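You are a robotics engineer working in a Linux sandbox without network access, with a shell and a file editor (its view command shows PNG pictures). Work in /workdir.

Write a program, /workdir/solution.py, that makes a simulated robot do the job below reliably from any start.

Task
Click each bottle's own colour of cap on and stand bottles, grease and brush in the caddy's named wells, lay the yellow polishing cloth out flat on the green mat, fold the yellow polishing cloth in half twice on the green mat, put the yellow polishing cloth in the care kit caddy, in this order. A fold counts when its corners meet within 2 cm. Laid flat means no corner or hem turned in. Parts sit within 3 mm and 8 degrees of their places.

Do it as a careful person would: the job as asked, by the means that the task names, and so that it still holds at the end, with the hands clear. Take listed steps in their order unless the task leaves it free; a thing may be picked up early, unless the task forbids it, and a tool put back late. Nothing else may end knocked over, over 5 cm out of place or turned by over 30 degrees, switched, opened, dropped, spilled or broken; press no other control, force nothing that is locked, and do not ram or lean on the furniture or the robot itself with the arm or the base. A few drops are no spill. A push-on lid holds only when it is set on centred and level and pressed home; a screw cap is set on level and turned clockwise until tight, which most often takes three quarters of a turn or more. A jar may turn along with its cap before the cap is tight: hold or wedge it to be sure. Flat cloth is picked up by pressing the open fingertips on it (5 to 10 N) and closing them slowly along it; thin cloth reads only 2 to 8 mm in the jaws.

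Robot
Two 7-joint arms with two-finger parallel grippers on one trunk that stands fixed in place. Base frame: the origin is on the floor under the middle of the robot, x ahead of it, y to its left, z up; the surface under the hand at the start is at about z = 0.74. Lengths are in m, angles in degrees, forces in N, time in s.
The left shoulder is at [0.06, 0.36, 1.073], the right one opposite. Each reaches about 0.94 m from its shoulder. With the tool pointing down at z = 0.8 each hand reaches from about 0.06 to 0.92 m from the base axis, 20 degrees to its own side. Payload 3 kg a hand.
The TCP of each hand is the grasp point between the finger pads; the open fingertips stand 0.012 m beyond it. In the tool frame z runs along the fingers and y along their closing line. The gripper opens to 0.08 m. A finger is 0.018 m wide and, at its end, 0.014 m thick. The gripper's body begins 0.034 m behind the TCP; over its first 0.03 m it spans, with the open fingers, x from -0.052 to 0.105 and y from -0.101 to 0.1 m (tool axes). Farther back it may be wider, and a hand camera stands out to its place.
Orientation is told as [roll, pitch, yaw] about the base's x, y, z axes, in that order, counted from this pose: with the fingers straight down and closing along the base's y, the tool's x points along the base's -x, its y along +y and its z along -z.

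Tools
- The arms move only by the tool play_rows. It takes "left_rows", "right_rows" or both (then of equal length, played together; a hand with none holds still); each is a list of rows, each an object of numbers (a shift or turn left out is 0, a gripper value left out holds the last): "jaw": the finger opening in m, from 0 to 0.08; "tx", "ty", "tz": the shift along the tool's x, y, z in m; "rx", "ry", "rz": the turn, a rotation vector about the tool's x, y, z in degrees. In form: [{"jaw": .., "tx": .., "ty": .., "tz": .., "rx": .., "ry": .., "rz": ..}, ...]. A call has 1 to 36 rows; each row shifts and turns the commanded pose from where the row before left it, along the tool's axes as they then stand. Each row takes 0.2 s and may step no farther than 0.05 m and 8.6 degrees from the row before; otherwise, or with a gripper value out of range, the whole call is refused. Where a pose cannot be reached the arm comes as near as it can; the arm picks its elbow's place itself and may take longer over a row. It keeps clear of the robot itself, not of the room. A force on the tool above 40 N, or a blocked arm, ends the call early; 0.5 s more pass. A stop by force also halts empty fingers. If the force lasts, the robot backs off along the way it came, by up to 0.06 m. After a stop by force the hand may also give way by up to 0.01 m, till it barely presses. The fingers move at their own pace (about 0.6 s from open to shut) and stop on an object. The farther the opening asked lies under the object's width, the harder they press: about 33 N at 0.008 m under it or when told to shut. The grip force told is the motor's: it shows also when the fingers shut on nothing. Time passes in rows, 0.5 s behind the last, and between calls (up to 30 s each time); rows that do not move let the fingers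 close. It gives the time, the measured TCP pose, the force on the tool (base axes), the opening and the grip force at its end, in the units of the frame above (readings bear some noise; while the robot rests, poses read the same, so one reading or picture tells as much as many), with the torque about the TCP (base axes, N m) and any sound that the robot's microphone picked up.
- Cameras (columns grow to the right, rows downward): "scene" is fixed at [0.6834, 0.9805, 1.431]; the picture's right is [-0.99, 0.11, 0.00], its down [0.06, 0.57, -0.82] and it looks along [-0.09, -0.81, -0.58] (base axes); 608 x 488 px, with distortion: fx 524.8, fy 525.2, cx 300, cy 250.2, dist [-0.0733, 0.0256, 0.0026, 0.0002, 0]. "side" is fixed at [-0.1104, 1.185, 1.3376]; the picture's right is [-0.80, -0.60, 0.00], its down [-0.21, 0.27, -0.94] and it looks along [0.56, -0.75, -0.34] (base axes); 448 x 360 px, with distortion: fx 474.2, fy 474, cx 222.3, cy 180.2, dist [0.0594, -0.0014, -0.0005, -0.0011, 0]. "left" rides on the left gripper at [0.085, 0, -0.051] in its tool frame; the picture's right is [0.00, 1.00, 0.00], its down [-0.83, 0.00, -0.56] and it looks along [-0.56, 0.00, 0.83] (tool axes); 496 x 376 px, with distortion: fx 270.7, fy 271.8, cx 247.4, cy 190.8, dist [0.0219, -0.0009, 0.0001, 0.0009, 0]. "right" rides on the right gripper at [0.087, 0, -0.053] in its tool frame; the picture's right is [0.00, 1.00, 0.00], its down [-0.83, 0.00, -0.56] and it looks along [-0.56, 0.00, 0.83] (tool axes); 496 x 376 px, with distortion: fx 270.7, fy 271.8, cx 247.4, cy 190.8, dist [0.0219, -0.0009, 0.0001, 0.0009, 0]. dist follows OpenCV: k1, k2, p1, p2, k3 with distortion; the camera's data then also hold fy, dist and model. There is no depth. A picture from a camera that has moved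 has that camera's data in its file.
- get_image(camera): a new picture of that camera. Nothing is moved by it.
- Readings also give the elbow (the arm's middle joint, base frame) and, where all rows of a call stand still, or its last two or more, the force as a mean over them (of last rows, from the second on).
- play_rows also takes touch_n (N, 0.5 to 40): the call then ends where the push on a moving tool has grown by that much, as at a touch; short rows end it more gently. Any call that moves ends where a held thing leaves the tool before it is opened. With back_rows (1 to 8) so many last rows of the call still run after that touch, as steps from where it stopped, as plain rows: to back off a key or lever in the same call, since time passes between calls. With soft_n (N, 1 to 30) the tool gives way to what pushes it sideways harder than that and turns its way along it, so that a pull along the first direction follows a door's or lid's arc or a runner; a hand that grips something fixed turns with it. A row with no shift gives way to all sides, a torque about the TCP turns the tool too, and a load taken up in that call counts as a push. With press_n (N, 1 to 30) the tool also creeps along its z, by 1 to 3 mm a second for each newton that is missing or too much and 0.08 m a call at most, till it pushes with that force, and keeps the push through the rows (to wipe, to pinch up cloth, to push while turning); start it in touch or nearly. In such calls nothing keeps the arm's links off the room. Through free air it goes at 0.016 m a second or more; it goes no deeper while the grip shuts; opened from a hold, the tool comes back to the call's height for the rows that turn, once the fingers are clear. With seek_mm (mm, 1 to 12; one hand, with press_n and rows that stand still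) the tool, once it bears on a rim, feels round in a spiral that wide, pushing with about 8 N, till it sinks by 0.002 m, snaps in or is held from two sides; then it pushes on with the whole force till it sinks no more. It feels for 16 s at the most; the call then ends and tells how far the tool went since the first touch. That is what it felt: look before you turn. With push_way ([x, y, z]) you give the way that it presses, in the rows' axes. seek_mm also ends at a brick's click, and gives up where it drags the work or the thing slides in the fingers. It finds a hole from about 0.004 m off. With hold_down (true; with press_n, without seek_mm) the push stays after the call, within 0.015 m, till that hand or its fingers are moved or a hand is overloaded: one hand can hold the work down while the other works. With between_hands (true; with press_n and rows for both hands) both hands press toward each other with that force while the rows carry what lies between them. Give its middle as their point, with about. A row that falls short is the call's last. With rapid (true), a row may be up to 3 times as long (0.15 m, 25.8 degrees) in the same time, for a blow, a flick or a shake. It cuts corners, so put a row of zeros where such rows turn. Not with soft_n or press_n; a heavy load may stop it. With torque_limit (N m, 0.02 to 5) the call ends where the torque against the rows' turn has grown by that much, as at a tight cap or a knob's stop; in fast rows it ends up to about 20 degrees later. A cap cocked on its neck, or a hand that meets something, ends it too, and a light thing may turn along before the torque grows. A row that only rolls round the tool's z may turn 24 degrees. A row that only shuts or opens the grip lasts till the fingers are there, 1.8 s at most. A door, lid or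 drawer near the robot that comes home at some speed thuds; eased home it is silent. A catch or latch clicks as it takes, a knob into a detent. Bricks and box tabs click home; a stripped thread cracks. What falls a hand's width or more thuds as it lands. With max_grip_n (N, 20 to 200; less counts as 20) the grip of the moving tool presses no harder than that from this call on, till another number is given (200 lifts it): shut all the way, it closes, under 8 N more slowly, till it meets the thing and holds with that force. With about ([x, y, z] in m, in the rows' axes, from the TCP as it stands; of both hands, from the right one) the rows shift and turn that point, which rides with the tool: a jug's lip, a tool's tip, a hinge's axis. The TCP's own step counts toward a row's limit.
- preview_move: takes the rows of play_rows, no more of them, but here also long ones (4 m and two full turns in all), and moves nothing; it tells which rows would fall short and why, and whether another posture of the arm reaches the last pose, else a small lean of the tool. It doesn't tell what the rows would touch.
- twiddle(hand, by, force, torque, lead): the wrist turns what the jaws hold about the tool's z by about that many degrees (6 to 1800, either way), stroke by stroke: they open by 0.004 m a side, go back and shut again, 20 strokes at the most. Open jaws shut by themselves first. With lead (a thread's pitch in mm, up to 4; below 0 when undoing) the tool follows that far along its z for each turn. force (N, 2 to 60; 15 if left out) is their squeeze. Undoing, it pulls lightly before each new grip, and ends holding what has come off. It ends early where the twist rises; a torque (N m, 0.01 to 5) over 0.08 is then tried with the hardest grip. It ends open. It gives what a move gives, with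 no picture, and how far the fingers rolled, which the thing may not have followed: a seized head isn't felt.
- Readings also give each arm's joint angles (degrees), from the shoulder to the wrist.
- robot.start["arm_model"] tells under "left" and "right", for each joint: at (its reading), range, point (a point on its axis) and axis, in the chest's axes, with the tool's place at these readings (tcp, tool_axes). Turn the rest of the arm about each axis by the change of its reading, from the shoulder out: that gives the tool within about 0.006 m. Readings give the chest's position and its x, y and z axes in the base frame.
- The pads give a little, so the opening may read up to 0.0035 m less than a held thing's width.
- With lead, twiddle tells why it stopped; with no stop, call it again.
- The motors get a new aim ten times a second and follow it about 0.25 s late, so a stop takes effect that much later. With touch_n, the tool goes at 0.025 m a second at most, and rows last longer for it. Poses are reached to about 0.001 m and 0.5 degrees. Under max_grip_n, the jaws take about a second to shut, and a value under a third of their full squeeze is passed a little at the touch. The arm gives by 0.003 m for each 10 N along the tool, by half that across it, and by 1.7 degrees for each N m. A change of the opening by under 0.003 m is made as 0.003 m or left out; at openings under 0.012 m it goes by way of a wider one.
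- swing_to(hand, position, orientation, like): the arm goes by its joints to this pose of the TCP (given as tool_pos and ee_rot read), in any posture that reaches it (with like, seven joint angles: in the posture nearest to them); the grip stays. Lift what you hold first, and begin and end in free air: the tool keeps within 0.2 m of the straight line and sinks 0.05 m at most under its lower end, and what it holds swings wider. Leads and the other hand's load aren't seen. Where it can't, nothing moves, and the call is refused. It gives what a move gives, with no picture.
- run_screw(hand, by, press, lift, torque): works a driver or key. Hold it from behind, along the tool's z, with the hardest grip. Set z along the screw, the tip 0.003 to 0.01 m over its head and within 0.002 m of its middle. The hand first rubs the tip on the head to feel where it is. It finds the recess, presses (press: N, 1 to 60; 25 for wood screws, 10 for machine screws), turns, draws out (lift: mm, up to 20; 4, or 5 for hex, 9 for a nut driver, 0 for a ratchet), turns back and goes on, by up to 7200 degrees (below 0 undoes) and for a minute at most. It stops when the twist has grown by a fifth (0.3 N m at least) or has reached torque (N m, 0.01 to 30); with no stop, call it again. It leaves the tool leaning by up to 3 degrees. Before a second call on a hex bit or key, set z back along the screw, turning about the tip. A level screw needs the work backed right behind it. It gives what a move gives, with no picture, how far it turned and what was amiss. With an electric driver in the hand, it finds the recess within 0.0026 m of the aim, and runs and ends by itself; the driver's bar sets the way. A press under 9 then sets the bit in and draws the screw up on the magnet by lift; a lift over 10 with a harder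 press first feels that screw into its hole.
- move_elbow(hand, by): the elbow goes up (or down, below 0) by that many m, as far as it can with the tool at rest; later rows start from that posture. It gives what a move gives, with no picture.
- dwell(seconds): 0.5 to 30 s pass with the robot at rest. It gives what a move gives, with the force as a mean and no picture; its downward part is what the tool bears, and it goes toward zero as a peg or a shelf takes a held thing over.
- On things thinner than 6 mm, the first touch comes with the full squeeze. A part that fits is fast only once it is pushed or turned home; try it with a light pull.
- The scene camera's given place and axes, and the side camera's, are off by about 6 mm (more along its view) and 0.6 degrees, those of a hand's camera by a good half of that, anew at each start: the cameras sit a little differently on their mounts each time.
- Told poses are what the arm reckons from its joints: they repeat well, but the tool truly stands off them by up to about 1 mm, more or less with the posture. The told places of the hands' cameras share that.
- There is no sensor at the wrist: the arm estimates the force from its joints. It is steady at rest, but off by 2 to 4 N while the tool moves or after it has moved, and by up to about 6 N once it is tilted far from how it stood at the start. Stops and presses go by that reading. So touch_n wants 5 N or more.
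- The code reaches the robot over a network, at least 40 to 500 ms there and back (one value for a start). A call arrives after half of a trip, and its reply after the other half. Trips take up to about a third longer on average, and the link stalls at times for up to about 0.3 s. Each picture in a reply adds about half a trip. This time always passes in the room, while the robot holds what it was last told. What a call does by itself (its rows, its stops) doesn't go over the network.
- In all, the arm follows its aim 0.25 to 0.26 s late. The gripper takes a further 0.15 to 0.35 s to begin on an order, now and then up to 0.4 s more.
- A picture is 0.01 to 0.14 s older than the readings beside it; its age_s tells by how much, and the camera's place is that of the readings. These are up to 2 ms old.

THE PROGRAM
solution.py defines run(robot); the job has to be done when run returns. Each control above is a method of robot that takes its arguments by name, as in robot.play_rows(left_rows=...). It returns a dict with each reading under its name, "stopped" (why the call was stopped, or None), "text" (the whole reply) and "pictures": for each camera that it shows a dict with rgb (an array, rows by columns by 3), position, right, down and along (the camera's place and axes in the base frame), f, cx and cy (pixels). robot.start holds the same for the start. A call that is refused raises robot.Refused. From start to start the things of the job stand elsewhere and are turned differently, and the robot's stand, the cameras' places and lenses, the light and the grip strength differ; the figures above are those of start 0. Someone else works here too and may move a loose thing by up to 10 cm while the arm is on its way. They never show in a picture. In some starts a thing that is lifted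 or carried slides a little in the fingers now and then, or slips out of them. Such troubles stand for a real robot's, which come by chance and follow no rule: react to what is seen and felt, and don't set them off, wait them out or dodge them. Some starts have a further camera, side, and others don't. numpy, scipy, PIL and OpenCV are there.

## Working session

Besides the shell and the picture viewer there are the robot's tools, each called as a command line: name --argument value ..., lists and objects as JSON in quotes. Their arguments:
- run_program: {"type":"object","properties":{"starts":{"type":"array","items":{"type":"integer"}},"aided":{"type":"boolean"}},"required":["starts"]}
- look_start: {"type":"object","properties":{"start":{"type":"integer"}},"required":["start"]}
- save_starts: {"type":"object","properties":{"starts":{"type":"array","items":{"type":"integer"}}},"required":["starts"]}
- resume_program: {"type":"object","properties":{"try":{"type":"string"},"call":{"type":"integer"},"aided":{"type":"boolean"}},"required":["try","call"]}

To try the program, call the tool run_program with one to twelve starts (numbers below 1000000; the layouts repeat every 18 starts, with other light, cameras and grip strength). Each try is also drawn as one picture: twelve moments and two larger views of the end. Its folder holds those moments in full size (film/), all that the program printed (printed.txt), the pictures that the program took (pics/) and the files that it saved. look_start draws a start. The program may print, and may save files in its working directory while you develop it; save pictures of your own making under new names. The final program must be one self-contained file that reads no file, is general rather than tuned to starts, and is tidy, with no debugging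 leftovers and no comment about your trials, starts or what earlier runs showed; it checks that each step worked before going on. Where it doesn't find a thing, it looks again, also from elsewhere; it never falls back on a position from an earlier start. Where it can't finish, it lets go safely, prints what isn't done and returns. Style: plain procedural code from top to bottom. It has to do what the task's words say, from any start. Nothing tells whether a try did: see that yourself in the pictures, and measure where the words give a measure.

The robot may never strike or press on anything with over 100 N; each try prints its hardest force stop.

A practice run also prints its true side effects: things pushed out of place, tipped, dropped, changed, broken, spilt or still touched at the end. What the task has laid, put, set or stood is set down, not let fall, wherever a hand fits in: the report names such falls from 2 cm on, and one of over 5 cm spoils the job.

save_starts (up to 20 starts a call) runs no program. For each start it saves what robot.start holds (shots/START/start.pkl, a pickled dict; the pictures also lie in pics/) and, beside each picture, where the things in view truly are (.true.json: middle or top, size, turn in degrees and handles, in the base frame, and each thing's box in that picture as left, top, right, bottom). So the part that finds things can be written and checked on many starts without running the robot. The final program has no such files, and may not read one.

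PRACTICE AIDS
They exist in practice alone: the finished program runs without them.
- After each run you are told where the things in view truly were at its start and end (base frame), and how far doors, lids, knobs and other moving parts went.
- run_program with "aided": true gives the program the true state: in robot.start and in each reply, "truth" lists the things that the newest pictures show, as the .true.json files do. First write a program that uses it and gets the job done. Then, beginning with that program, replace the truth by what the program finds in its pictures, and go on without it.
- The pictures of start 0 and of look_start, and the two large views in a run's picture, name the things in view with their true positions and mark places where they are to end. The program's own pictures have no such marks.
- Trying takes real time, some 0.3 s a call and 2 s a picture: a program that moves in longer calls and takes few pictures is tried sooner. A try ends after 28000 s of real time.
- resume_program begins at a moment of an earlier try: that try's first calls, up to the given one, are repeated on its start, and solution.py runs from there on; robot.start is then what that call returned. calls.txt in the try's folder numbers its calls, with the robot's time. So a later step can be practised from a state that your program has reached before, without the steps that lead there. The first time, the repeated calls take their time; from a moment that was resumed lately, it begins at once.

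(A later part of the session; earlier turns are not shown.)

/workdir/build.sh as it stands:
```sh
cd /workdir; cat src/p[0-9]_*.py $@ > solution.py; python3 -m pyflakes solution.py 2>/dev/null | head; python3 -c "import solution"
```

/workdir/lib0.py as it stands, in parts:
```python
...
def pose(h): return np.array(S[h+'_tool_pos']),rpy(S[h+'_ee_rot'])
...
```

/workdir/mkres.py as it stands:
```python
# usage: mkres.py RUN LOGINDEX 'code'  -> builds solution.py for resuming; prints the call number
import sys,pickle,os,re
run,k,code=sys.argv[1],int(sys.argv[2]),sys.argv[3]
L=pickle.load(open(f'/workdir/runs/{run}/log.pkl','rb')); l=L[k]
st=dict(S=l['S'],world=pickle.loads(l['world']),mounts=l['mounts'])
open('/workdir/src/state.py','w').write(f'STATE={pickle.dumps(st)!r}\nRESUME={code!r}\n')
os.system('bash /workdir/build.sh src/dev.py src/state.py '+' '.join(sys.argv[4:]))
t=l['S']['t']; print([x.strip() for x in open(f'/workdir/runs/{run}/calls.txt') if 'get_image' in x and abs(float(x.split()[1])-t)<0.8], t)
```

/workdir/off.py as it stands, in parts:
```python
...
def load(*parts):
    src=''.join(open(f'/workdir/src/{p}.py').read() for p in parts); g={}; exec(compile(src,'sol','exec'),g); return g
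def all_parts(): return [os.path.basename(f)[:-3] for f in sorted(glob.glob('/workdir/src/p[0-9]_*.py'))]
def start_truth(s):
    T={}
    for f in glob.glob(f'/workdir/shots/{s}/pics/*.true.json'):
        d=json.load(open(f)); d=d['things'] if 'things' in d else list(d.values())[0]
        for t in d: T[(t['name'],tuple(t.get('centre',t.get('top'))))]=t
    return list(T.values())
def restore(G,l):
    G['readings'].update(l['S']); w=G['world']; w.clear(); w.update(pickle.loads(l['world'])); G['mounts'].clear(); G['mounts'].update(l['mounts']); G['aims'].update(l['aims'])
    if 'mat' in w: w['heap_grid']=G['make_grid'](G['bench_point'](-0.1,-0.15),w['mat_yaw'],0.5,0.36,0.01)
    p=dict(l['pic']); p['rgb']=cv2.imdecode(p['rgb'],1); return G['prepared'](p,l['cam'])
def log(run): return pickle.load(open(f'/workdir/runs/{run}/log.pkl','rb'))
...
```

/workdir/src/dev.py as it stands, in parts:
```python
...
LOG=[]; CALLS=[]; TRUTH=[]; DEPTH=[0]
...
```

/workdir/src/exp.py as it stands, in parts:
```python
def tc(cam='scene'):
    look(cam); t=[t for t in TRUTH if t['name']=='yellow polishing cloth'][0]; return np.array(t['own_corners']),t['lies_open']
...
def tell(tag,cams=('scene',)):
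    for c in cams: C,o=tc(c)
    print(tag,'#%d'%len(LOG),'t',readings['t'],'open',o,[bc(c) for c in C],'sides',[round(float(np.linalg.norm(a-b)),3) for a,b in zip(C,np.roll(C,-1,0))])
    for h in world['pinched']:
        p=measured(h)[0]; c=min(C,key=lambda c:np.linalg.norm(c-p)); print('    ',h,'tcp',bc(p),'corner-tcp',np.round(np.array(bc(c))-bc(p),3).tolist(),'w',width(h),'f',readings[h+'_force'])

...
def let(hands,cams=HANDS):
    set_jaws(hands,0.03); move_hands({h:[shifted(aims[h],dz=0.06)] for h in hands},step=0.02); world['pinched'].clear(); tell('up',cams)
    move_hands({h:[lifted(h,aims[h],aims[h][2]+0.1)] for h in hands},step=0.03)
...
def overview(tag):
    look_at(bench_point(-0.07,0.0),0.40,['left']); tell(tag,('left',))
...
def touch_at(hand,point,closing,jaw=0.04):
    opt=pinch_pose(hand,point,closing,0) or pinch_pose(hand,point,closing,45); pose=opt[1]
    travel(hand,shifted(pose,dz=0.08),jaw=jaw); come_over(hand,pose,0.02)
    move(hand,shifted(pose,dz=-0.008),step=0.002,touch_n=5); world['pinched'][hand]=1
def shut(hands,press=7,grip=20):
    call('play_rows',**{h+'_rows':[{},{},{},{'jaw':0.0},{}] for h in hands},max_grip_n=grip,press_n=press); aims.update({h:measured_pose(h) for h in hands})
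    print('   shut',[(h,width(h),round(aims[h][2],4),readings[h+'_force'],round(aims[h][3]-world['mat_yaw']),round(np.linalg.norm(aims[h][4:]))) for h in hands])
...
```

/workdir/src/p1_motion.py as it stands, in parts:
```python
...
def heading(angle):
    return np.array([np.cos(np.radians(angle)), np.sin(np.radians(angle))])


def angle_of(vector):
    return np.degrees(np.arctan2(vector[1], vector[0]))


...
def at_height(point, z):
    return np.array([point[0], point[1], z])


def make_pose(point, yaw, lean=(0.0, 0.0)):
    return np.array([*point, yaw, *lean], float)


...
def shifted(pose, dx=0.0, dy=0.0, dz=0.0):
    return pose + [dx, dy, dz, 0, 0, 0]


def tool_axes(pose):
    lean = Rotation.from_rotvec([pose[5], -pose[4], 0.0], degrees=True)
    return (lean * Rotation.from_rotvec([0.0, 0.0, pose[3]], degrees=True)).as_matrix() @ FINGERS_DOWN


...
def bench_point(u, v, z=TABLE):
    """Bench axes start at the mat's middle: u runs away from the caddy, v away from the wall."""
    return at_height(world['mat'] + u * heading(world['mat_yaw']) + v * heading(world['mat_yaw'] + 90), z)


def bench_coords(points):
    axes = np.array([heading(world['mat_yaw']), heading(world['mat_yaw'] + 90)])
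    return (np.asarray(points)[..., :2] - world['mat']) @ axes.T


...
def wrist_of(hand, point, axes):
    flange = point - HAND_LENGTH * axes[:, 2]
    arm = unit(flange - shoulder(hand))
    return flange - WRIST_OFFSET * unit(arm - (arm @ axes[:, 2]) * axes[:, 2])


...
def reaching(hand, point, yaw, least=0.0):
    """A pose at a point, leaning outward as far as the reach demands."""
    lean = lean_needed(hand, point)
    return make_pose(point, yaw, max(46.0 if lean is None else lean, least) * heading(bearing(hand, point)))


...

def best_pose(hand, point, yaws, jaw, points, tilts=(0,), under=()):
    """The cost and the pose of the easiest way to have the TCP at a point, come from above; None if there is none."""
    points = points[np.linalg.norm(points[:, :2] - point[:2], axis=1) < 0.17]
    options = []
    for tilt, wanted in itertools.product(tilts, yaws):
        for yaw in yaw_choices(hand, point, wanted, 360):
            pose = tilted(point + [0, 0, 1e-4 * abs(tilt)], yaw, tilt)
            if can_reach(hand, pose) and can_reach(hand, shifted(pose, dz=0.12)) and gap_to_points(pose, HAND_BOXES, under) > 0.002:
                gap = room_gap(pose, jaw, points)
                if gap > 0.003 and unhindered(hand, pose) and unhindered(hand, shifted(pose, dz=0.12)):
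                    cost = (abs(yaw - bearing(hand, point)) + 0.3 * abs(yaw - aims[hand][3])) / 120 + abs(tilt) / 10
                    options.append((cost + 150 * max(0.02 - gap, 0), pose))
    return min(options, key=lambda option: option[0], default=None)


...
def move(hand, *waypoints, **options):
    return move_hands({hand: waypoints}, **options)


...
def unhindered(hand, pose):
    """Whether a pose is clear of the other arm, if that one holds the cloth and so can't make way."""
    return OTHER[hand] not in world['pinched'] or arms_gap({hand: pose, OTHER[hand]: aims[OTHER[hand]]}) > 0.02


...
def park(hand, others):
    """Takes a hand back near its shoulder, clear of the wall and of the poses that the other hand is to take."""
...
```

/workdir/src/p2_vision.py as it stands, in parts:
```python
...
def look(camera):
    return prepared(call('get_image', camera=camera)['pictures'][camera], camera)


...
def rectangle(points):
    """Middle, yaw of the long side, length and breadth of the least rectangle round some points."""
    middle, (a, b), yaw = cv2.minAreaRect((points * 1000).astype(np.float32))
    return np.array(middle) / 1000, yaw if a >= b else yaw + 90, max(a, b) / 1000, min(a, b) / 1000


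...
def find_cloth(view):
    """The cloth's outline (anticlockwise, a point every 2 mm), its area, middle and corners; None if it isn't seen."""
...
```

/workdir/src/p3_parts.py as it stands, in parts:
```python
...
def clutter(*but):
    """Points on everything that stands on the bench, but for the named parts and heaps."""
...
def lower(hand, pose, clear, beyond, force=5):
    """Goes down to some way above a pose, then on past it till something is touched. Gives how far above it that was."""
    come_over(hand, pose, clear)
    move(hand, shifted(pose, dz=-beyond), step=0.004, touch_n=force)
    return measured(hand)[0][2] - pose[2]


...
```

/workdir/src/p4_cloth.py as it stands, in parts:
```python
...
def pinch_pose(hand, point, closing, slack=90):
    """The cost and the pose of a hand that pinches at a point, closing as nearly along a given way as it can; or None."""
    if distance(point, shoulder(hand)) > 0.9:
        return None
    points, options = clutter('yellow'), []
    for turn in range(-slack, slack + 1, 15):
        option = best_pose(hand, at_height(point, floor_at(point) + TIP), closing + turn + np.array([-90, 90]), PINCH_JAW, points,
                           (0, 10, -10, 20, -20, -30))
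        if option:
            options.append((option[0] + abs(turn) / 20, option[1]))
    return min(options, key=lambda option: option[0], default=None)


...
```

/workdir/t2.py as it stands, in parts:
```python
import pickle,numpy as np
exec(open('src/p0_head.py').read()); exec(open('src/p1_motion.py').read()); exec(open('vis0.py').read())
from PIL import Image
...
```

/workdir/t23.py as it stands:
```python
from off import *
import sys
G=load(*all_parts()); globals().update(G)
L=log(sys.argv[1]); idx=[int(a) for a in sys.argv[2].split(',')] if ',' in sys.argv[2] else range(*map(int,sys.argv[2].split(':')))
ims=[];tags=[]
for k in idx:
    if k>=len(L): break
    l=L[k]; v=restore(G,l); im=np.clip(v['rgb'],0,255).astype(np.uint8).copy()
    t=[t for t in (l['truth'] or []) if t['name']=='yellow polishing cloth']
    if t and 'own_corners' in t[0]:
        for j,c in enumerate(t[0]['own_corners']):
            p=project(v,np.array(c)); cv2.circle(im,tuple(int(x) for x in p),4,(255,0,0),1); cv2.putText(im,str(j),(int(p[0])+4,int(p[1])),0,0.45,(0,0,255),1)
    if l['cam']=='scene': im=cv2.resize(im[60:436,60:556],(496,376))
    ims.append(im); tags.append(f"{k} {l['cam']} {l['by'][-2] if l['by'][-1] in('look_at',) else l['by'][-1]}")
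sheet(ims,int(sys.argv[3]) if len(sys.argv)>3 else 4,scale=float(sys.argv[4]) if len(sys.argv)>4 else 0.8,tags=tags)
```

```bash
cd /workdir && cat src/p3_parts.py
```

```text
# ---------------------------------------------------------------- looking about

def viewpoint(hand, target, span, yaws=range(-90, 91, 30), tilts=(-20, -10, 0, 10, 20, 30)):
    """The cost and the pose of a hand whose camera looks at a point from a span away; None if there is none."""
    options = []
    for turn, tilt in itertools.product(yaws, tilts):
        axes = tool_axes(tilted(target, bearing(hand, target) + turn, tilt))
        pose = tilted(target - axes @ (span * SIGHT_LINE + CAMERA_AT), bearing(hand, target) + turn, tilt)
        if can_reach(hand, pose) and distance(pose, shoulder(hand)) > 0.25 and room_gap(pose) > 0.03 and unhindered(hand, pose):
            options.append(((tilt - tilts[0]) / 20 + abs(turn) / 60 + 2 * distance(pose, shoulder(hand)), pose))
    return min(options, key=lambda option: option[0], default=None)


def look_at(target, span, hands=HANDS, **choices):
    """Takes a picture of a point with the hand that does it most easily."""
    options = [(option, hand) for hand in hands for option in [viewpoint(hand, target, span, **choices)] if option]
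    if not options:
        raise Trouble('no camera can be brought over that place')
    (_, pose), hand = min(options, key=lambda option: option[0][0])
    travel(hand, pose, CARRY_Z if hand in world['held'] else TRAVEL_Z, jaw=None if hand in world['held'] else 0.08)
    return look(hand)


def note_heaps(view):
    """Keeps a height map of the crumpled fabric on the bench."""
    free, *colours = from_above(view, world['heap_grid'], TABLE + 0.02, 'free', *world['heaps'])
    seen = (free > 0.5) & (np.linalg.norm(world['heap_grid'] - view['at'][:2], axis=2) < 1.2 * (view['at'][2] - TABLE))
    for heights, colour in zip(world['heaps'].values(), colours):
        mask = cv2.morphologyEx((colour > 0.5).astype(np.uint8), cv2.MORPH_CLOSE, disc(2))
        mask = cv2.morphologyEx(mask, cv2.MORPH_OPEN, disc(1))
        heights[seen] = np.minimum(0.012 * cv2.distanceTransform(mask, cv2.DIST_L2, 3), 0.065)[seen]


def note_things(view, wanted=None):
    """Takes in where a view shows the caddy and the loose parts. Gives the names of those seen."""
    seen = set()
    if view['camera'] in world['held']:
        view = hiding(view, skin(*held_part(view['camera'])), 8)
    found = find_caddy(view, view_middle(view), min(view['at'][2] - TABLE, 0.33))
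    if found:
        world['caddy'] = found[0]
        world['parts'].update({name: well_place(name) for name in world['stowed']})
        seen.add('caddy')
    for name in PARTS:
        gone = name in world['stowed'] or name in [held[0] for held in world['held'].values()]
        if not gone and not world['capped'].get(name.removesuffix(' cap') if name.endswith(' cap') else None):
            fit = find_part(view, name)
            if fit and (fit[0] > 0.7 or name == wanted or name not in world['parts']):
                world['parts'][name] = fit[1:]
                seen.add(name)
        if name in world['parts'] and (name in seen or name in world['stowed']):
            view = hiding(view, skin(name, *world['parts'][name]))
    return seen


def search(*names):
    """Looks over the bench, from more and more places, till the named things have all been seen."""
    missing = set(names)
    hands = [hand for hand in HANDS if hand in world['held']] or HANDS
    for count, (u, v, span) in enumerate(LOOKOUTS):
        try:
            view = look_at(bench_point(u, v), span, hands)
        except Trouble as trouble:
            print(f'Could not look at the bench from one place: {trouble}.')
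            continue
        note_heaps(view)
        missing -= note_things(view)
        if not missing and (count or len(names) == 1):
            return
    raise Trouble('could not find the ' + ' or the '.join(sorted(missing)))


def calibrate(hand):
    """Learns how a hand's camera sits on its mount by looking at the caddy's labels from several sides."""
    sightings = []
    for turn, span in ((0, 0.27), (-70, 0.2), (-150, 0.24), (70, 0.2)):
        target = at_height(caddy_points(world['caddy'], (0.0, -0.035)), CADDY_TOP)
        turns = [(turn + slack) * (1 if hand == 'left' else -1) for slack in (0, 20, -20)]
        if viewpoint(hand, target, span, turns, (0, 10)):
            view = look_at(target, span, [hand], yaws=turns, tilts=(0, 10))
            found = find_caddy(view, target)
            if found:
                world['caddy'] = found[0]
                sightings.append((view, found[1]))
    mount, error = fit_mount(sightings, world['caddy']) if len(sightings) > 2 else (None, np.inf)
    if error > 0.7:
        raise Trouble('the views of the caddy do not agree')
    mounts[hand] = mount


def clutter(*but):
    """Points on everything that stands on the bench, but for the named parts and heaps."""
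    local = make_grid(np.zeros(2), 0, *CADDY_SIZE / 2, 0.009).reshape(-1, 2)
    local = local[np.abs(local - TRAY).max(axis=1) > 0.083]
    points = [np.column_stack([caddy_points(world['caddy'], local), np.full(len(local), CADDY_TOP)])]
    points += [skin(name, *place) for name, place in world['parts'].items() if name not in but]
    points += [np.dstack([world['heap_grid'], TABLE + heights])[heights > 0]
               for colour, heights in world['heaps'].items() if colour not in but]
    return np.concatenate(points)


# ---------------------------------------------------------------- handling the parts

def well_place(name):
    return at_height(caddy_points(world['caddy'], WELLS[name]), CADDY_FLOOR), world['caddy'][2] + 90


def seat_place(bottle):
    return world['parts'][bottle][0] + [0, 0, PARTS[bottle]['seat']], 0.0


def grip_height(name):
    """How far above its foot a part is gripped: a capped bottle by its cap, an open one under its shoulder."""
    if 'seat' in PARTS[name] and not world['capped'].get(name):
        return part_height(name) - 0.028
    return 0.0345 if name in ('brush', 'grease') else part_height(name) - 0.003


def grip_width(name):
    return 2 * (CAP_RADIUS if world['capped'].get(name) else PARTS[name]['sections'][0][1][0][1])


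def pose_for(hand, name, place, slack, tilts=(0,), but=()):
    """The cost and the pose of a hand that holds a part at a place, with some slack in its jaws; or None."""
    foot, yaw = place
    yaws = (yaw, yaw + 180) if name == 'brush' else world['mat_yaw'] + np.arange(0, 360, 10)
    heights = [world['held'][hand][1]] if hand in world['held'] else grip_height(name) + np.array([0.0, 0.0045])
    points, own = clutter(name, *but), skin(name, foot, yaw)
    options = [best_pose(hand, foot + [0, 0, height], yaws, grip_width(name) + slack, points, tilts, own) for height in heights]
    return min([(option[0] + rank, option[1]) for rank, option in enumerate(options) if option], key=lambda option: option[0], default=None)


def held_part(hand):
    """The name, foot and yaw of the part in a hand."""
    name, height = world['held'][hand][:2]
    return name, measured(hand)[0] - [0, 0, height], aims[hand][3]


def hover(hand, pose):
    travel(hand, make_pose(at_height(pose, CARRY_Z if hand in world['held'] else TRAVEL_Z - 0.02), pose[3], pose[4:]),
           CARRY_Z if hand in world['held'] else TRAVEL_Z, jaw=None if hand in world['held'] else 0.06)


def aim_at(hand, wanted, plan):
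    """Hovers over a planned pose and looks again, till the plan stands. Gives the pose and the last view."""
    for _ in range(4):
        option = plan()
        if option is None:
            raise Trouble(f'the {hand} hand has no way to the {wanted}')
        hover(hand, option[1])
        view = look(hand)
        note_heaps(hiding(view, skin(*held_part(hand)), 8) if hand in world['held'] else view)
        check_hold(hand)
        if wanted not in note_things(view, wanted):
            search(wanted)
            continue
        option = plan()
        if option and distance(option[1], aims[hand]) < 0.02 and abs(option[1][3] - aims[hand][3]) < 25:
            return option[1], view
    raise Trouble(f'the {wanted} is not where it was seen')


def check_hold(hand):
    if hand in world['held'] and abs(width(hand) - world['held'][hand][2]) > 0.004:
        raise Trouble(f"the {world['held'][hand][0]} has slipped")


def come_over(hand, pose, clear):
    move(hand, make_pose(at_height(pose, aims[hand][2]), pose[3], pose[4:]), shifted(pose, dz=clear), step=0.025)


def lower(hand, pose, clear, beyond, force=5):
    """Goes down to some way above a pose, then on past it till something is touched. Gives how far above it that was."""
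    come_over(hand, pose, clear)
    move(hand, shifted(pose, dz=-beyond), step=0.004, touch_n=force)
    return measured(hand)[0][2] - pose[2]


def pick(hand, name, tilts=(0,)):
    pose, _ = aim_at(hand, name, lambda: pose_for(hand, name, world['parts'][name], 0.016, tilts))
    foot = world['parts'][name][0]
    set_jaws([hand], grip_width(name) + 0.016)
    if lower(hand, pose, part_height(name) - grip_height(name) + TIP + 0.006, 0.0, 7) > 0.003:
        raise Trouble(f'the fingers met something over the {name}')
    set_jaws([hand], 0.0, max_grip_n=40)
    if abs(width(hand) - grip_width(name)) > 0.004:
        raise Trouble(f'the {name} is not in the fingers')
    world['held'][hand] = name, measured(hand)[0][2] - foot[2], width(hand), pose[4:] @ heading(pose[3])
    del world['parts'][name]
    move(hand, shifted(pose, dz=0.03), step=0.015)
    check_hold(hand)


def let_go(hand):
    """Opens the fingers a little and draws the hand straight up."""
    name, foot, yaw = held_part(hand)
    set_jaws([hand], min(width(hand) + 0.012, 0.08))
    del world['held'][hand]
    world['parts'][name] = foot, yaw
    move(hand, shifted(aims[hand], dz=0.03), lifted(hand, shifted(aims[hand], dz=0.03), TRAVEL_Z), step=0.025)


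def free_spot(hand, name, tilt, for_hands):
    """A pose in which to set a part down with room round it, where the given hands can take it again."""
    spots = make_grid(bench_point(-0.18, -0.09), world['mat_yaw'], 0.2, 0.18, 0.02).reshape(-1, 2)
    points = clutter(name)
    room = np.array([np.linalg.norm(points[:, :2] - spot, axis=1).min() for spot in spots])
    far = np.array([max(distance(spot, shoulder(other)) for other in for_hands) for spot in spots])
    for spot in spots[np.argsort(3 * np.maximum(far - 0.76, 0) + 0.05 * far - np.minimum(room, 0.09))]:
        level = all(floor_at(spot + 0.025 * heading(angle)) == floor_at(spot) != CADDY_FLOOR for angle in range(0, 360, 45))
        option = level and pose_for(hand, name, (at_height(spot, floor_at(spot)), bearing(hand, spot)), 0.016, (tilt,))
        if option:
            return option[1]
    raise Trouble(f'there is no room for the {name}')


def set_down(hand, for_hands):
    name, _, _, tilt = world['held'][hand]
    pose = free_spot(hand, name, tilt, for_hands)
    hover(hand, pose)
    check_hold(hand)
    lower(hand, pose, 0.02, 0.008)
    let_go(hand)


def hand_for(name, place, but=()):
    """The hand that can take a part to a place. Moves it, or a bottle in its way, if neither can as things stand."""
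    for _ in range(4):
        takes = {hand: pose_for(hand, name, world['parts'][name], 0.016) for hand in HANDS}
        puts = {hand: pose_for(hand, name, place(), 0.012, but=but) for hand in HANDS}
        costs = {hand: takes[hand][0] + puts[hand][0] for hand in HANDS if takes[hand] and puts[hand]}
        if costs:
            return min(costs, key=costs.get)
        foot = world['parts'][name][0]
        near = [bottle for bottle in BOTTLES if bottle != name and bottle not in world['stowed']
                and distance(world['parts'][bottle][0], foot) < 0.1]
        if but and any(takes.values()):
            shift(but[0], [hand for hand in HANDS if takes[hand]][:1])
        elif near and not any(takes.values()):
            shift(min(near, key=lambda bottle: distance(world['parts'][bottle][0], foot)), ['left'])
        else:
            shift(name, [hand for hand in HANDS if puts[hand]][:1] or HANDS)
    raise Trouble(f'no hand can take the {name} to its place')


def shift(name, for_hands):
    """Moves a part to a free spot within easy reach of the given hands."""
    tilts = (0, 10, -10, 20, -20, -30)
    takes = {hand: pose_for(hand, name, world['parts'][name], 0.016, tilts) for hand in HANDS}
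    costs = {hand: takes[hand][0] + 2 * (hand not in for_hands) for hand in HANDS if takes[hand]}
    if not costs:
        raise Trouble(f'no hand can get at the {name}')
    hand = min(costs, key=costs.get)
    pick(hand, name, tilts)
    set_down(hand, for_hands)


def click_cap(bottle):
    cap = bottle + ' cap'
    hand = hand_for(cap, lambda: seat_place(bottle), [bottle])
    pick(hand, cap)
    pose, _ = aim_at(hand, bottle, lambda: pose_for(hand, cap, seat_place(bottle), 0.012, but=[bottle]))
    above = lower(hand, pose, 0.025, 0.004)
    if above > 0.006:
        raise Trouble(f'the {cap} stopped on the nozzle')
    if 'snap' not in readings['text']:
        move(hand, shifted(pose, dz=-0.01), step=0.002, touch_n=18)
    if 'snap' not in readings['text']:
        raise Trouble(f'the {cap} did not click')
    let_go(hand)
    world['capped'][bottle] = True
    del world['parts'][cap]


def into_well(hand, name):
    """Lowers the held part into its well, feeling for it if the part meets the rim. Tells whether it is in."""
    depth = CADDY_TOP - CADDY_FLOOR
    pose, _ = aim_at(hand, 'caddy', lambda: pose_for(hand, name, well_place(name), 0.012))
    come_over(hand, pose, depth + (0.05 if name in ('brush', 'grease') else 0.02))
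    note_things(look(hand))
    check_hold(hand)
    foot, yaw = well_place(name)
    pose = make_pose(at_height(foot, pose[2]), pose[3] + (name == 'brush') * wrap(yaw - pose[3], 180))
    come_over(hand, pose, depth + 0.008)
    if move(hand, shifted(pose, dz=depth - 0.005), step=0.0015, touch_n=5):
        call('play_rows', **{hand + '_rows': [{}] * 3}, press_n=7, seek_mm=4)
        aims[hand] = measured_pose(hand)
    move(hand, make_pose(at_height(aims[hand], pose[2] - 0.004), pose[3]), step=0.004, touch_n=6)
    return measured(hand)[0][2] < pose[2] + 0.006


def stand_in_well(name):
    hand = hand_for(name, lambda: well_place(name))
    pick(hand, name)
    if not any(into_well(hand, name) for _ in range(3)):
        raise Trouble(f'the {name} does not go into its well')
    let_go(hand)
    world['stowed'].add(name)
    view = look(hand)
    note_things(view)
    score, foot, _ = fit_part(view, name, *well_place(name))
    if score < 0.45 or distance(foot, well_place(name)[0]) > 0.004:
        world['stowed'].remove(name)
        raise Trouble(f'the {name} does not stand in its well')


def recover():
    """After a mishap: sets down what is held, and brings the empty hands up."""
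    aims.update({hand: measured_pose(hand) for hand in HANDS})
    put_cloth_down()
    for hand in HANDS:
        if hand in world['held']:
            set_jaws([hand], 0.0)
        if hand in world['held'] and width(hand) > 0.008:
            world['held'][hand] = (*world['held'][hand][:2], width(hand), world['held'][hand][3])
            set_down(hand, [hand])
        world['held'].pop(hand, None)
        if aims[hand][2] < TRAVEL_Z - 0.03:
            set_jaws([hand], min(width(hand) + 0.015, 0.08))
            move(hand, lifted(hand, aims[hand], TRAVEL_Z), step=0.02)
```

```bash
cd /workdir && cat runs/025_start1/out.txt | tail -20; python3 -c "
import pickle,numpy as np
C=pickle.load(open('runs/025_start1/calls.pkl','rb'))
for c in C:
    S=c['S']; print(c['control'],c['by'][-3:],S['t'],S['right_tool_pos'],S['right_ee_rot'],S['right_joint angles'],S['right_elbow'],np.round(c['aims']['right'],3))
"; python3 -c "
import pickle
s=pickle.load(open('/workdir/shots/1/start.pkl','rb')); print(s['arm_model']['right'])"
```

```text
    exec(RESUME)
    ~~~~^^^^^^^^
  File "<string>", line 1, in <module>
  File "solution.py", line 1650, in exp8
    take_side(-1); fold5(-1,{'right':-0.2,'left':0.04},-0.075); turn_strip()
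    ~~~~~~~~~^^^^
  File "solution.py", line 1583, in take_side
    for h,c,s in zip(('right','left'),two,(1,-1)): touch_at(h,c[:2]+a*inw+s*b*along,angle_of(inw),jaw)
                                                   ~~~~~~~~^^^^^^^^^^^^^^^^^^^^^^^^^^^^^^^^^^^^^^^^^^^
  File "solution.py", line 1576, in touch_at
    move(hand,shifted(pose,dz=-0.008),step=0.002,touch_n=5); world['pinched'][hand]=1
    ~~~~^^^^^^^^^^^^^^^^^^^^^^^^^^^^^^^^^^^^^^^^^^^^^^^^^^^
  File "solution.py", line 313, in move
    return move_hands({hand: waypoints}, **options)
  File "solution.py", line 308, in move_hands
    raise Trouble(stopped or 'an arm fell short')
<run_path>.Trouble: stopped in row 8 (right hand): the arm was blocked (forearm on something outside); the commanded pose is now the measured one
{'right': array([ 1.1982646 , -0.75065407, -2.80459652, -0.35052866, -0.18890562,
       -0.02610292]), 'left': array([-0.92077149, -0.45032097,  1.36324931, -0.17164588, -0.14608484,
        0.16809985])}
play_rows ['travel', 'move', 'move_hands'] 775.8 [0.6659, 0.138, 0.9046] [-3.0, 28.9, -141.8] [17.1, 46.3, 25.1, 89.9, -33.1, 20.6, -160.0] [0.3169, -0.244, 1.2381] [6.66000e-01 1.39000e-01 9.05000e-01 2.18777e+02 2.06880e+01 2.05860e+01]
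play_rows ['travel', 'move', 'move_hands'] 777.0 [0.672, 0.1527, 0.8373] [-0.1, 30.1, -135.4] [20.5, 55.6, 21.9, 83.4, -37.7, 16.3, -162.1] [0.3342, -0.225, 1.188] [6.72000e-01 1.53000e-01 8.37000e-01 2.24851e+02 2.12680e+01 2.11580e+01]
play_rows ['come_over', 'move', 'move_hands'] 778.6 [0.6717, 0.1538, 0.7773] [-0.1, 30.1, -134.9] [22.5, 63.0, 19.4, 78.7, -39.5, 13.0, -161.5] [0.3418, -0.2129, 1.1469] [6.72000e-01 1.53000e-01 7.77000e-01 2.24851e+02 2.12680e+01 2.11580e+01]
play_rows ['touch_at', 'move', 'move_hands'] 780.8 [0.6767, 0.1574, 0.7796] [0.0, 31.3, -135.5] [23.1, 63.6, 18.8, 77.4, -39.7, 12.2, -160.5] [0.342, -0.2111, 1.143] [6.72000e-01 1.53000e-01 7.49000e-01 2.24851e+02 2.12680e+01 2.11580e+01]
{'at': [15.78, 7.17, 4.67, 119.5, -0.68, 53.37, 20.94], 'range': [[-164.0, 164.0], [-99.0, 99.0], [-164.0, 164.0], [6.0, 174.0], [-164.0, 164.0], [-33.0, 179.0], [-209.0, 119.0]], 'point': [[0.06, -0.36, 0.0], [0.06, -0.36, 0.0], [0.098, -0.3493, 0.3135], [0.1746, -0.3206, 0.3033], [0.509, -0.1944, 0.1402], [0.509, -0.1944, 0.1402], [0.5912, -0.1631, 0.0332]], 'axis': [[0.0, 0.0, 1.0], [-0.272, 0.9623, 0.0], [0.1201, 0.034, 0.9922], [-0.3487, 0.9372, 0.0102], [0.7498, 0.2855, -0.5969], [-0.3554, 0.9347, 0.0007], [-0.0006, 0.0005, -1.0]], 'slides': [False, False, False, False, False, False, False], 'tcp': [0.5911, -0.1631, -0.0668], 'tool_axes': [[-1.0, 0.0021, 0.0006], [0.0021, 1.0, 0.0005], [-0.0006, 0.0005, -1.0]]}
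```

```bash
cd /workdir && cat > t30.py <<'E'
from off import *
from scipy.spatial.transform import Rotation as R
G=load(*all_parts()); L=log('021_start1'); restore(G,L[11])
C=pickle.load(open('runs/025_start1/calls.pkl','rb')); s=pickle.load(open('/workdir/shots/1/start.pkl','rb')); m=s['arm_model']['right']
def fk(q):
    P=np.array(m['point']+[m['tcp']]); A=np.array(m['axis'])
    for k in range(7):
        r=R.from_rotvec(A[k]*np.radians(q[k]-m['at'][k])); P[k+1:]=P[k]+r.apply(P[k+1:]-P[k]); A[k+1:]=r.apply(A[k+1:]) if k<6 else A[k+1:]
    return P+[0,0,1.0732],A
for c in C[-2:]:
    P,A=fk(c['S']['right_joint angles']); print(np.round(P[[3,4,6,7]],3),np.round(A[5],2))
    print('model wrist',G['wrist_of']('right',c['aims']['right'][:3]*[1,1,0]+[0,0,c['S']['right_tool_pos'][2]],G['tool_axes'](c['aims']['right'])))
    for n in ('oil','wash'):
        pts=G['skin'](n,*G['world']['parts'][n]); top=G['world']['parts'][n][0]+[0,0,G['part_height'](n)]
        seg=np.linspace(P[3],P[4],40); d=np.linalg.norm(pts[:,None]-seg,axis=2); k=np.unravel_index(d.argmin(),d.shape); print(n,np.round(top,3),d.min(),k[1],np.round(top-P[4],3),'along axis6',(top-P[4])@A[5])
w=G['world']; g=G['bench_coords'](w['heap_grid']); h=w['heaps']['orange']; print(g[h>0].min(0),g[h>0].max(0)); 
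for v in np.arange(-0.15,-0.27,-0.02): print(round(v,2),[round(float(h[(abs(g[...,1]-v)<0.006)&(abs(g[...,0]-u)<0.006)].max()),3) for u in np.arange(-0.28,0.03,0.03)])
for t in start_truth(1):
    if 'shirt' in t['name'].lower(): print({k:v for k,v in t.items() if k not in('box','own_corners')})
E
python3 t30.py
```

```text
[[ 0.342 -0.213  1.147]
 [ 0.568  0.01   0.915]
 [ 0.637  0.118  0.865]
 [ 0.672  0.154  0.778]] [-0.87  0.47 -0.16]
model wrist [0.53724154 0.03422917 0.91291138]
oil [0.523 0.07  0.836] 0.102743341681428 39 [-0.045  0.061 -0.079] along axis6 0.07984889953352668
wash [0.493 0.04  0.846] 0.09925731399958933 39 [-0.075  0.03  -0.069] along axis6 0.08998300836690085
[[ 0.342 -0.211  1.144]
 [ 0.57   0.012  0.914]
 [ 0.64   0.121  0.866]
 [ 0.677  0.158  0.781]] [-0.86  0.47 -0.17]
model wrist [0.53725594 0.03421116 0.91520994]
oil [0.523 0.07  0.836] 0.10193770667496999 39 [-0.047  0.059 -0.078] along axis6 0.08188524489428924
wash [0.493 0.04  0.846] 0.09977010034576339 39 [-0.077  0.028 -0.068] along axis6 0.09189795483051957
[-0.24 -0.39] [0.4  0.14]
-0.15 [0.0, 0.0, 0.0, 0.0, 0.0, 0.0, 0.0, 0.0, 0.0, 0.0, 0.0]
-0.17 [0.0, 0.0, 0.0, 0.0, 0.0, 0.0, 0.0, 0.0, 0.0, 0.0, 0.0]
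-0.19 [0.0, 0.0, 0.0, 0.011, 0.023, 0.023, 0.011, 0.0, 0.0, 0.0, 0.0]
-0.21 [0.0, 0.0, 0.0, 0.028, 0.044, 0.044, 0.033, 0.011, 0.0, 0.0, 0.0]
-0.23 [0.0, 0.0, 0.011, 0.044, 0.065, 0.065, 0.049, 0.028, 0.0, 0.0, 0.0]
-0.25 [0.0, 0.0, 0.023, 0.056, 0.065, 0.065, 0.061, 0.033, 0.011, 0.0, 0.0]
-0.27 [0.0, 0.0, 0.033, 0.061, 0.065, 0.065, 0.051, 0.016, 0.0, 0.0, 0.0]
{'name': 'orange t-shirt', 'centre': [0.799, 0.089, 0.762], 'corners': [[0.746, -0.008, 0.75], [0.921, 0.046, 0.745], [0.865, 0.18, 0.755], [0.729, 0.154, 0.757]], 'top_z': 0.805, 'lies_open': 0.22, 'neck': [0.792, 0.032, 0.742]}
```

```bash
cd /workdir && python3 t23.py 021_start1 8:12 2 1.0
```

```text
(no output)
```

View /workdir/v/a.png

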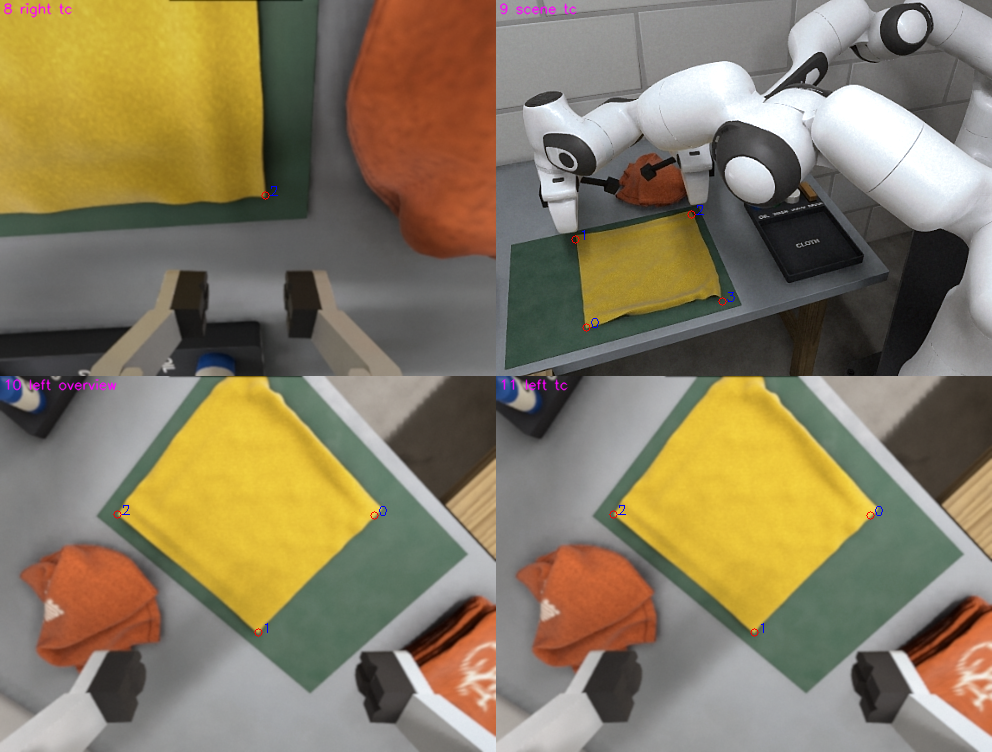

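```bash
cd /workdir && python3 - <<'E'
import re
p='src/p1_motion.py'; s=open(p).read()
s=s.replace('''def best_pose(hand, point, yaws, jaw, points, tilts=(0,), under=()):
    """The cost and the pose of the easiest way to have the TCP at a point, come from above; None if there is none."""
    points = points[np.linalg.norm(points[:, :2] - point[:2], axis=1) < 0.17]
''','''def wrist_clears(hand, pose, points):
    """Whether the wrist, which sinks as the hand leans, stays above the points."""
    offsets = points - wrist_of(hand, pose[:3], tool_axes(pose))
    return not ((np.hypot(offsets[:, 0], offsets[:, 1]) < 0.15) & (offsets[:, 2] > -0.076)).any()


def best_pose(hand, point, yaws, jaw, points, tilts=(0,), under=()):
    """The cost and the pose of the easiest way to have the TCP at a point, come from above; None if there is none."""
    tall, points = points[points[:, 2] > TABLE + 0.07], points[np.linalg.norm(points[:, :2] - point[:2], axis=1) < 0.17]
''')
s=s.replace("if gap > 0.003 and unhindered(hand, pose) and","if gap > 0.003 and wrist_clears(hand, pose, tall) and unhindered(hand, pose) and")
open(p,'w').write(s)
p='src/p4_cloth.py'; s=open(p).read()
s=s.replace("points, options = clutter('yellow'), []","points, options = clutter('yellow', 'orange'), []").replace("(0, 10, -10, 20, -20, -30))","(0, 6, -6, 12, -12, 18, -18, 24, -24, 30, -30))")
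open(p,'w').write(s)
E
python3 mkres.py 021_start1 11 'exp8()' src/exp.py
```

```text
['341 767.0 s get_image', '342 767.4 s get_image'] 766.8
```

resume_program --try "021_start1" --call 342 --aided true

```text
start 1: the program ran to its end; ended at 850 s after 43 calls; force stops 0; side effects: none; picture: runs/026_start1/film.png
truly, at the start (base frame, m): oil bottle middle [0.608, 0.11, 0.784], turned -133.0 degrees; wash bottle middle [0.654, 0.0, 0.789], turned 94.0 degrees; grease tub middle [0.544, 0.149, 0.759], turned -122.0 degrees; chain brush middle [0.477, 0.229, 0.758], turned -60.0 degrees; bottle cap middle [0.408, 0.288, 0.75], turned -146.0 degrees; bottle cap middle [0.438, 0.323, 0.75], turned 42.0 degrees; yellow polishing cloth middle [0.632, -0.114, 0.755], its own corners [[0.617, -0.138, 0.741], [0.556, -0.068, 0.741], [0.617, -0.172, 0.759], [0.7, -0.228, 0.741]], 28% lying open; green mat top [0.709, 0.38, 0.742], turned 135.0 degrees; care kit caddy top [0.377, 0.121, 0.744], turned -135.0 degrees; care kit caddy middle [0.408, 0.09, 0.751], turned -135.0 degrees; orange t-shirt middle [0.799, 0.089, 0.762], its own corners (two of the hem, then the upper outer ends) [[0.818, 0.141, 0.743], [0.8, 0.082, 0.742], [0.732, 0.11, 0.741], [0.911, 0.039, 0.741]], the middle of its top edge [0.792, 0.032, 0.742], 22% lying open
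truly, at the end (base frame, m): oil bottle middle [0.524, 0.071, 0.788], turned -133.0 degrees; wash bottle middle [0.493, 0.039, 0.793], turned 104.0 degrees; grease tub middle [0.46, 0.007, 0.763], turned -92.0 degrees; chain brush middle [0.429, -0.026, 0.762], turned -135.0 degrees; bottle cap middle [0.524, 0.071, 0.826], turned -167.0 degrees; bottle cap middle [0.493, 0.039, 0.836], turned 12.0 degrees; yellow polishing cloth middle [0.616, 0.285, 0.746], its own corners [[0.575, 0.433, 0.752], [0.564, 0.427, 0.749], [0.747, 0.227, 0.759], [0.754, 0.232, 0.756]], 49% lying open; green mat top [0.709, 0.38, 0.742], turned 135.0 degrees; care kit caddy top [0.377, 0.121, 0.744], turned -135.0 degrees; orange t-shirt middle [0.799, 0.089, 0.762], its own corners (two of the hem, then the upper outer ends) [[0.818, 0.141, 0.743], [0.8, 0.082, 0.742], [0.732, 0.11, 0.741], [0.911, 0.039, 0.741]], the middle of its top edge [0.792, 0.032, 0.742], 22% lying open
```

```bash
cd /workdir && cat runs/026_start1/out.txt | cut -c1-330; python3 t23.py 026_start1 0:20 4 0.62
```

```text
   shut [('left', 0.002, np.float64(0.7566), [-0.4, -1.2, 7.0], 0, 6), ('right', 0.002, np.float64(0.7563), [-1.1, -0.9, 6.7], 0, 6)]
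span 0.266592141326897
hang #3 t 802.2 open 0.06 [[0.071, -0.144, 0.034], [0.074, -0.136, 0.305], [-0.207, -0.134, 0.303], [-0.19, -0.141, 0.033]] sides [0.271, 0.281, 0.271, 0.261]
     right tcp [-0.198, -0.134, 0.306] corner-tcp [-0.009, 0.0, -0.003] w 0.002 f [1.0, 0.8, 1.1]
     left tcp [0.067, -0.136, 0.305] corner-tcp [0.007, 0.0, 0.0] w 0.002 f [-1.8, -1.6, 1.4]
lower half #6 t 808.4 open 0.61 [[0.065, -0.098, 0.011], [0.062, 0.066, 0.133], [-0.209, 0.066, 0.132], [-0.198, -0.097, 0.014]] sides [0.204, 0.272, 0.201, 0.263]
     right tcp [-0.2, 0.065, 0.134] corner-tcp [-0.009, 0.001, -0.002] w 0.002 f [-1.0, -1.5, 0.5]
     left tcp [0.055, 0.065, 0.134] corner-tcp [0.007, 0.001, -0.001] w 0.002 f [0.2, -0.5, 1.9]
before #8 t 812.2 open 0.58 [[0.065, -0.098, 0.011], [0.061, -0.016, 0.068], [-0.209, -0.015, 0.068], [-0.198, -0.097, 0.014]] sides [0.101, 0.271, 0.099, 0.263]
     right tcp [-0.2, -0.015, 0.07] corner-tcp [-0.009, 0.0, -0.002] w 0.002 f [-1.3, -0.3, 0.7]
     left tcp [0.054, -0.015, 0.07] corner-tcp [0.007, -0.001, -0.002] w 0.002 f [0.4, 0.4, 0.8]
landed #9 t 816.8 open 0.5 [[0.064, -0.109, 0.011], [0.067, -0.085, 0.018], [-0.202, -0.083, 0.015], [-0.206, -0.103, 0.004]] sides [0.025, 0.269, 0.024, 0.27]
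     right tcp [-0.194, -0.083, 0.018] corner-tcp [-0.008, 0.0, -0.003] w 0.002 f [-1.1, 0.0, 1.8]
     left tcp [0.06, -0.085, 0.018] corner-tcp [0.007, 0.0, 0.0] w 0.002 f [-0.2, 0.1, -0.3]
up #11 t 820.2 open 0.5 [[0.065, -0.11, 0.01], [0.068, -0.098, 0.007], [-0.202, -0.09, 0.018], [-0.202, -0.1, 0.014]] sides [0.013, 0.271, 0.011, 0.267]
folded #13 t 829.1 open 0.5 [[0.065, -0.11, 0.01], [0.068, -0.098, 0.007], [-0.202, -0.09, 0.018], [-0.202, -0.1, 0.014]] sides [0.013, 0.271, 0.011, 0.267]
rect [-0.06977831 -0.03855672] -2.332775115966797 0.2911512451171875 0.142141845703125
-0.323, 1.3841]
left joints allow a turn about the tool's z of: [300.0, -110.0]
chest position: [-0.0001, -0.0001, 1.0728]
chest axes: [[1.0, 0.0, 0.0001], [0.0, 1.0, 0.0001], [-0.0001, -0.0001, 1.0]]
turned #15 t 844.8 open 0.49 [[-0.06, 0.133, 0.01], [-0.073, 0.136, 0.007], [-0.084, -0.134, 0.017], [-0.076, -0.136, 0.014]] sides [0.013, 0.271, 0.009, 0.269]
turned #17 t 849.5 open 0.49 [[-0.06, 0.133, 0.01], [-0.072, 0.136, 0.007], [-0.084, -0.134, 0.017], [-0.076, -0.136, 0.014]] sides [0.013, 0.271, 0.009, 0.269]
{'right': array([ 1.1982646 , -0.75065407, -2.80459652, -0.35052866, -0.18890562,
       -0.02610292]), 'left': array([-0.92077149, -0.45032097,  1.36324931, -0.17164588, -0.14608484,
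        0.16809985])}
```

View /workdir/v/a.png

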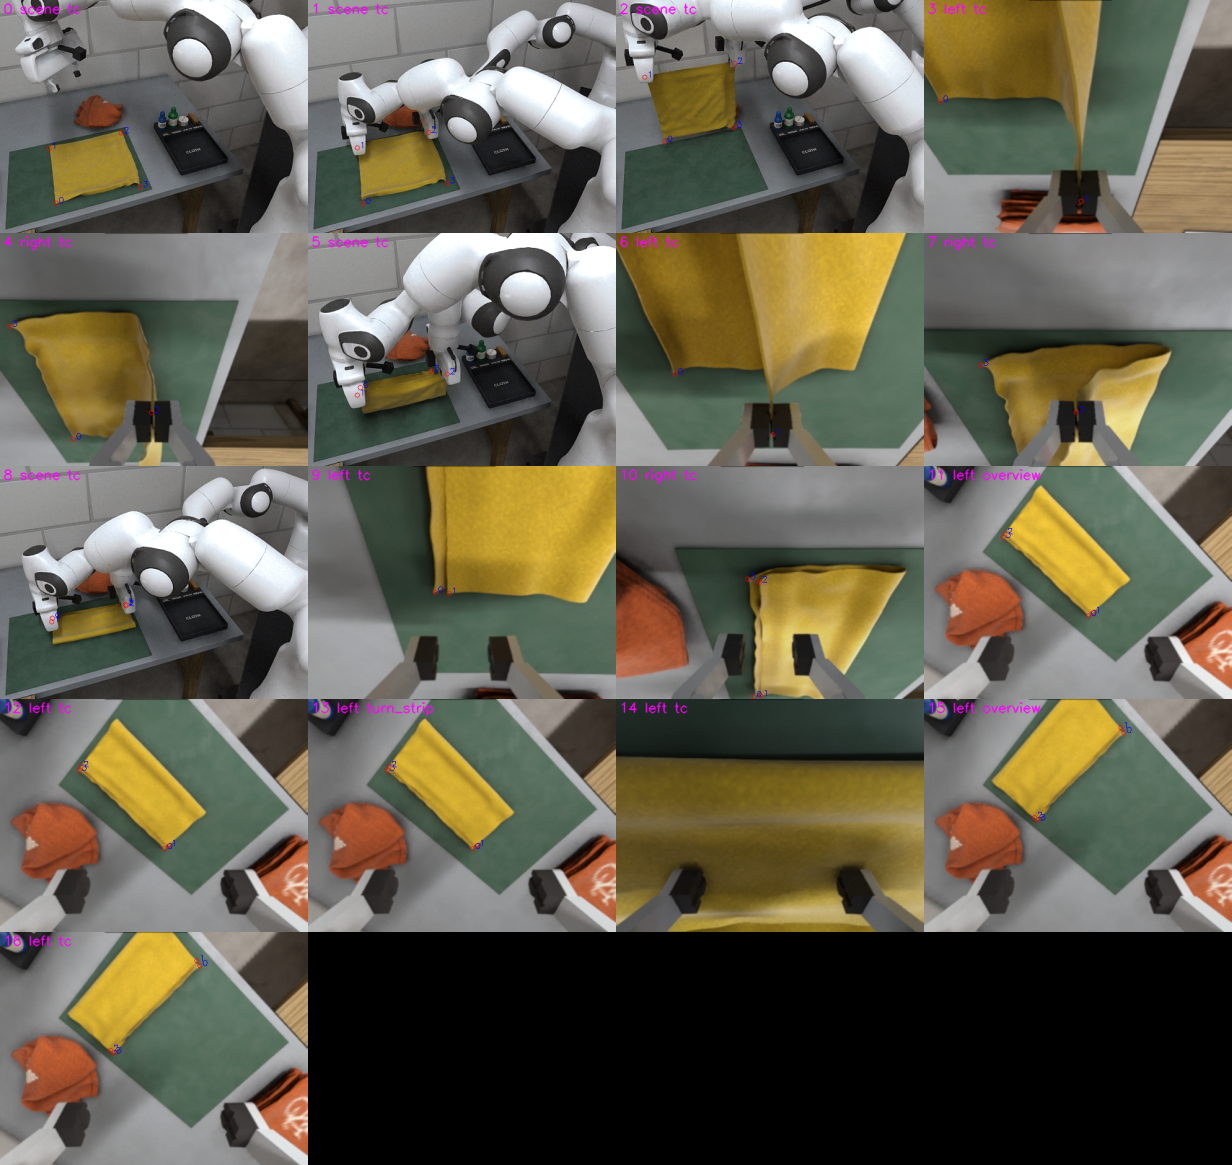

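```bash
cd /workdir && cat >> src/exp.py <<'E'
def gaps(tag):
    C,o=tc('left'); print(tag,'#%d'%len(LOG),'pair gaps',[round(float(np.linalg.norm(a-b)),3) for a,b in itertools.combinations(C,2)])
def fold6(sign,a=0.006,jaw=0.04,press=8,short=0.003,x0=None):
    """one hand, strip along u; takes the short edge on the sign side"""
    park('right',[make_pose(bench_point(-0.1,0.0,0.8),0)])
    cl=find_cloth(look('left')); mid,yaw,length,breadth=rectangle(cl['outline']); d=heading(yaw); d*=sign*np.sign(d@heading(world['mat_yaw'])); n=np.array([-d[1],d[0]])
    loc=(cl['outline']-mid)@np.array([d,n]).T; edge=loc[np.abs(loc[:,1])<0.012,0].max(); print('rect',bench_coords(mid),length,breadth,edge)
    touch_at('left',mid+(edge-a)*d,angle_of(d),jaw); look('left'); shut(['left'],press); p=aims['left'].copy()
    base=bench_point(-0.07+sign*0.07,0.0)[:2]
    def go(path,**o): move('left',*[reaching('left',at_height(base-x*d,MAT_TOP+z),p[3]) for x,z in path],**o)
    move('left',shifted(p,dz=0.04),step=0.02); go([(0.05,0.2),(-0.04,0.305)],step=0.025,rest=4); tell('hang',('left','scene'))
    go([(-0.04,0.305),(0.01,0.26),(0.16,0.135)],step=0.012); tell('lower half',('left','scene'))
    go([(0.135,0.125),(0.08,0.07)],step=0.012); tell('before',('left',))
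    cl=find_cloth(look('left')); loc=(cl['outline']-base)@np.array([d,n]).T; C,_=tc('left'); low=np.mean(sorted(C,key=lambda c:c[2])[:2],axis=0)[:2]; x=(base-low)@d; print('low hem x',x,'outline',-loc[:,0].max())
    go([(x+short+0.012,0.035),(x+short,TIP+0.009)],step=0.008); tell('landed',('left',)); let(['left'],['left']); overview('fold2'); gaps('fold2')
def exp9():
    fold6(1)
E
python3 mkres.py 026_start1 12 'exp9()' src/exp.py
```

```text
['373 829.4 s get_image', '374 829.7 s get_image'] 829.1
```

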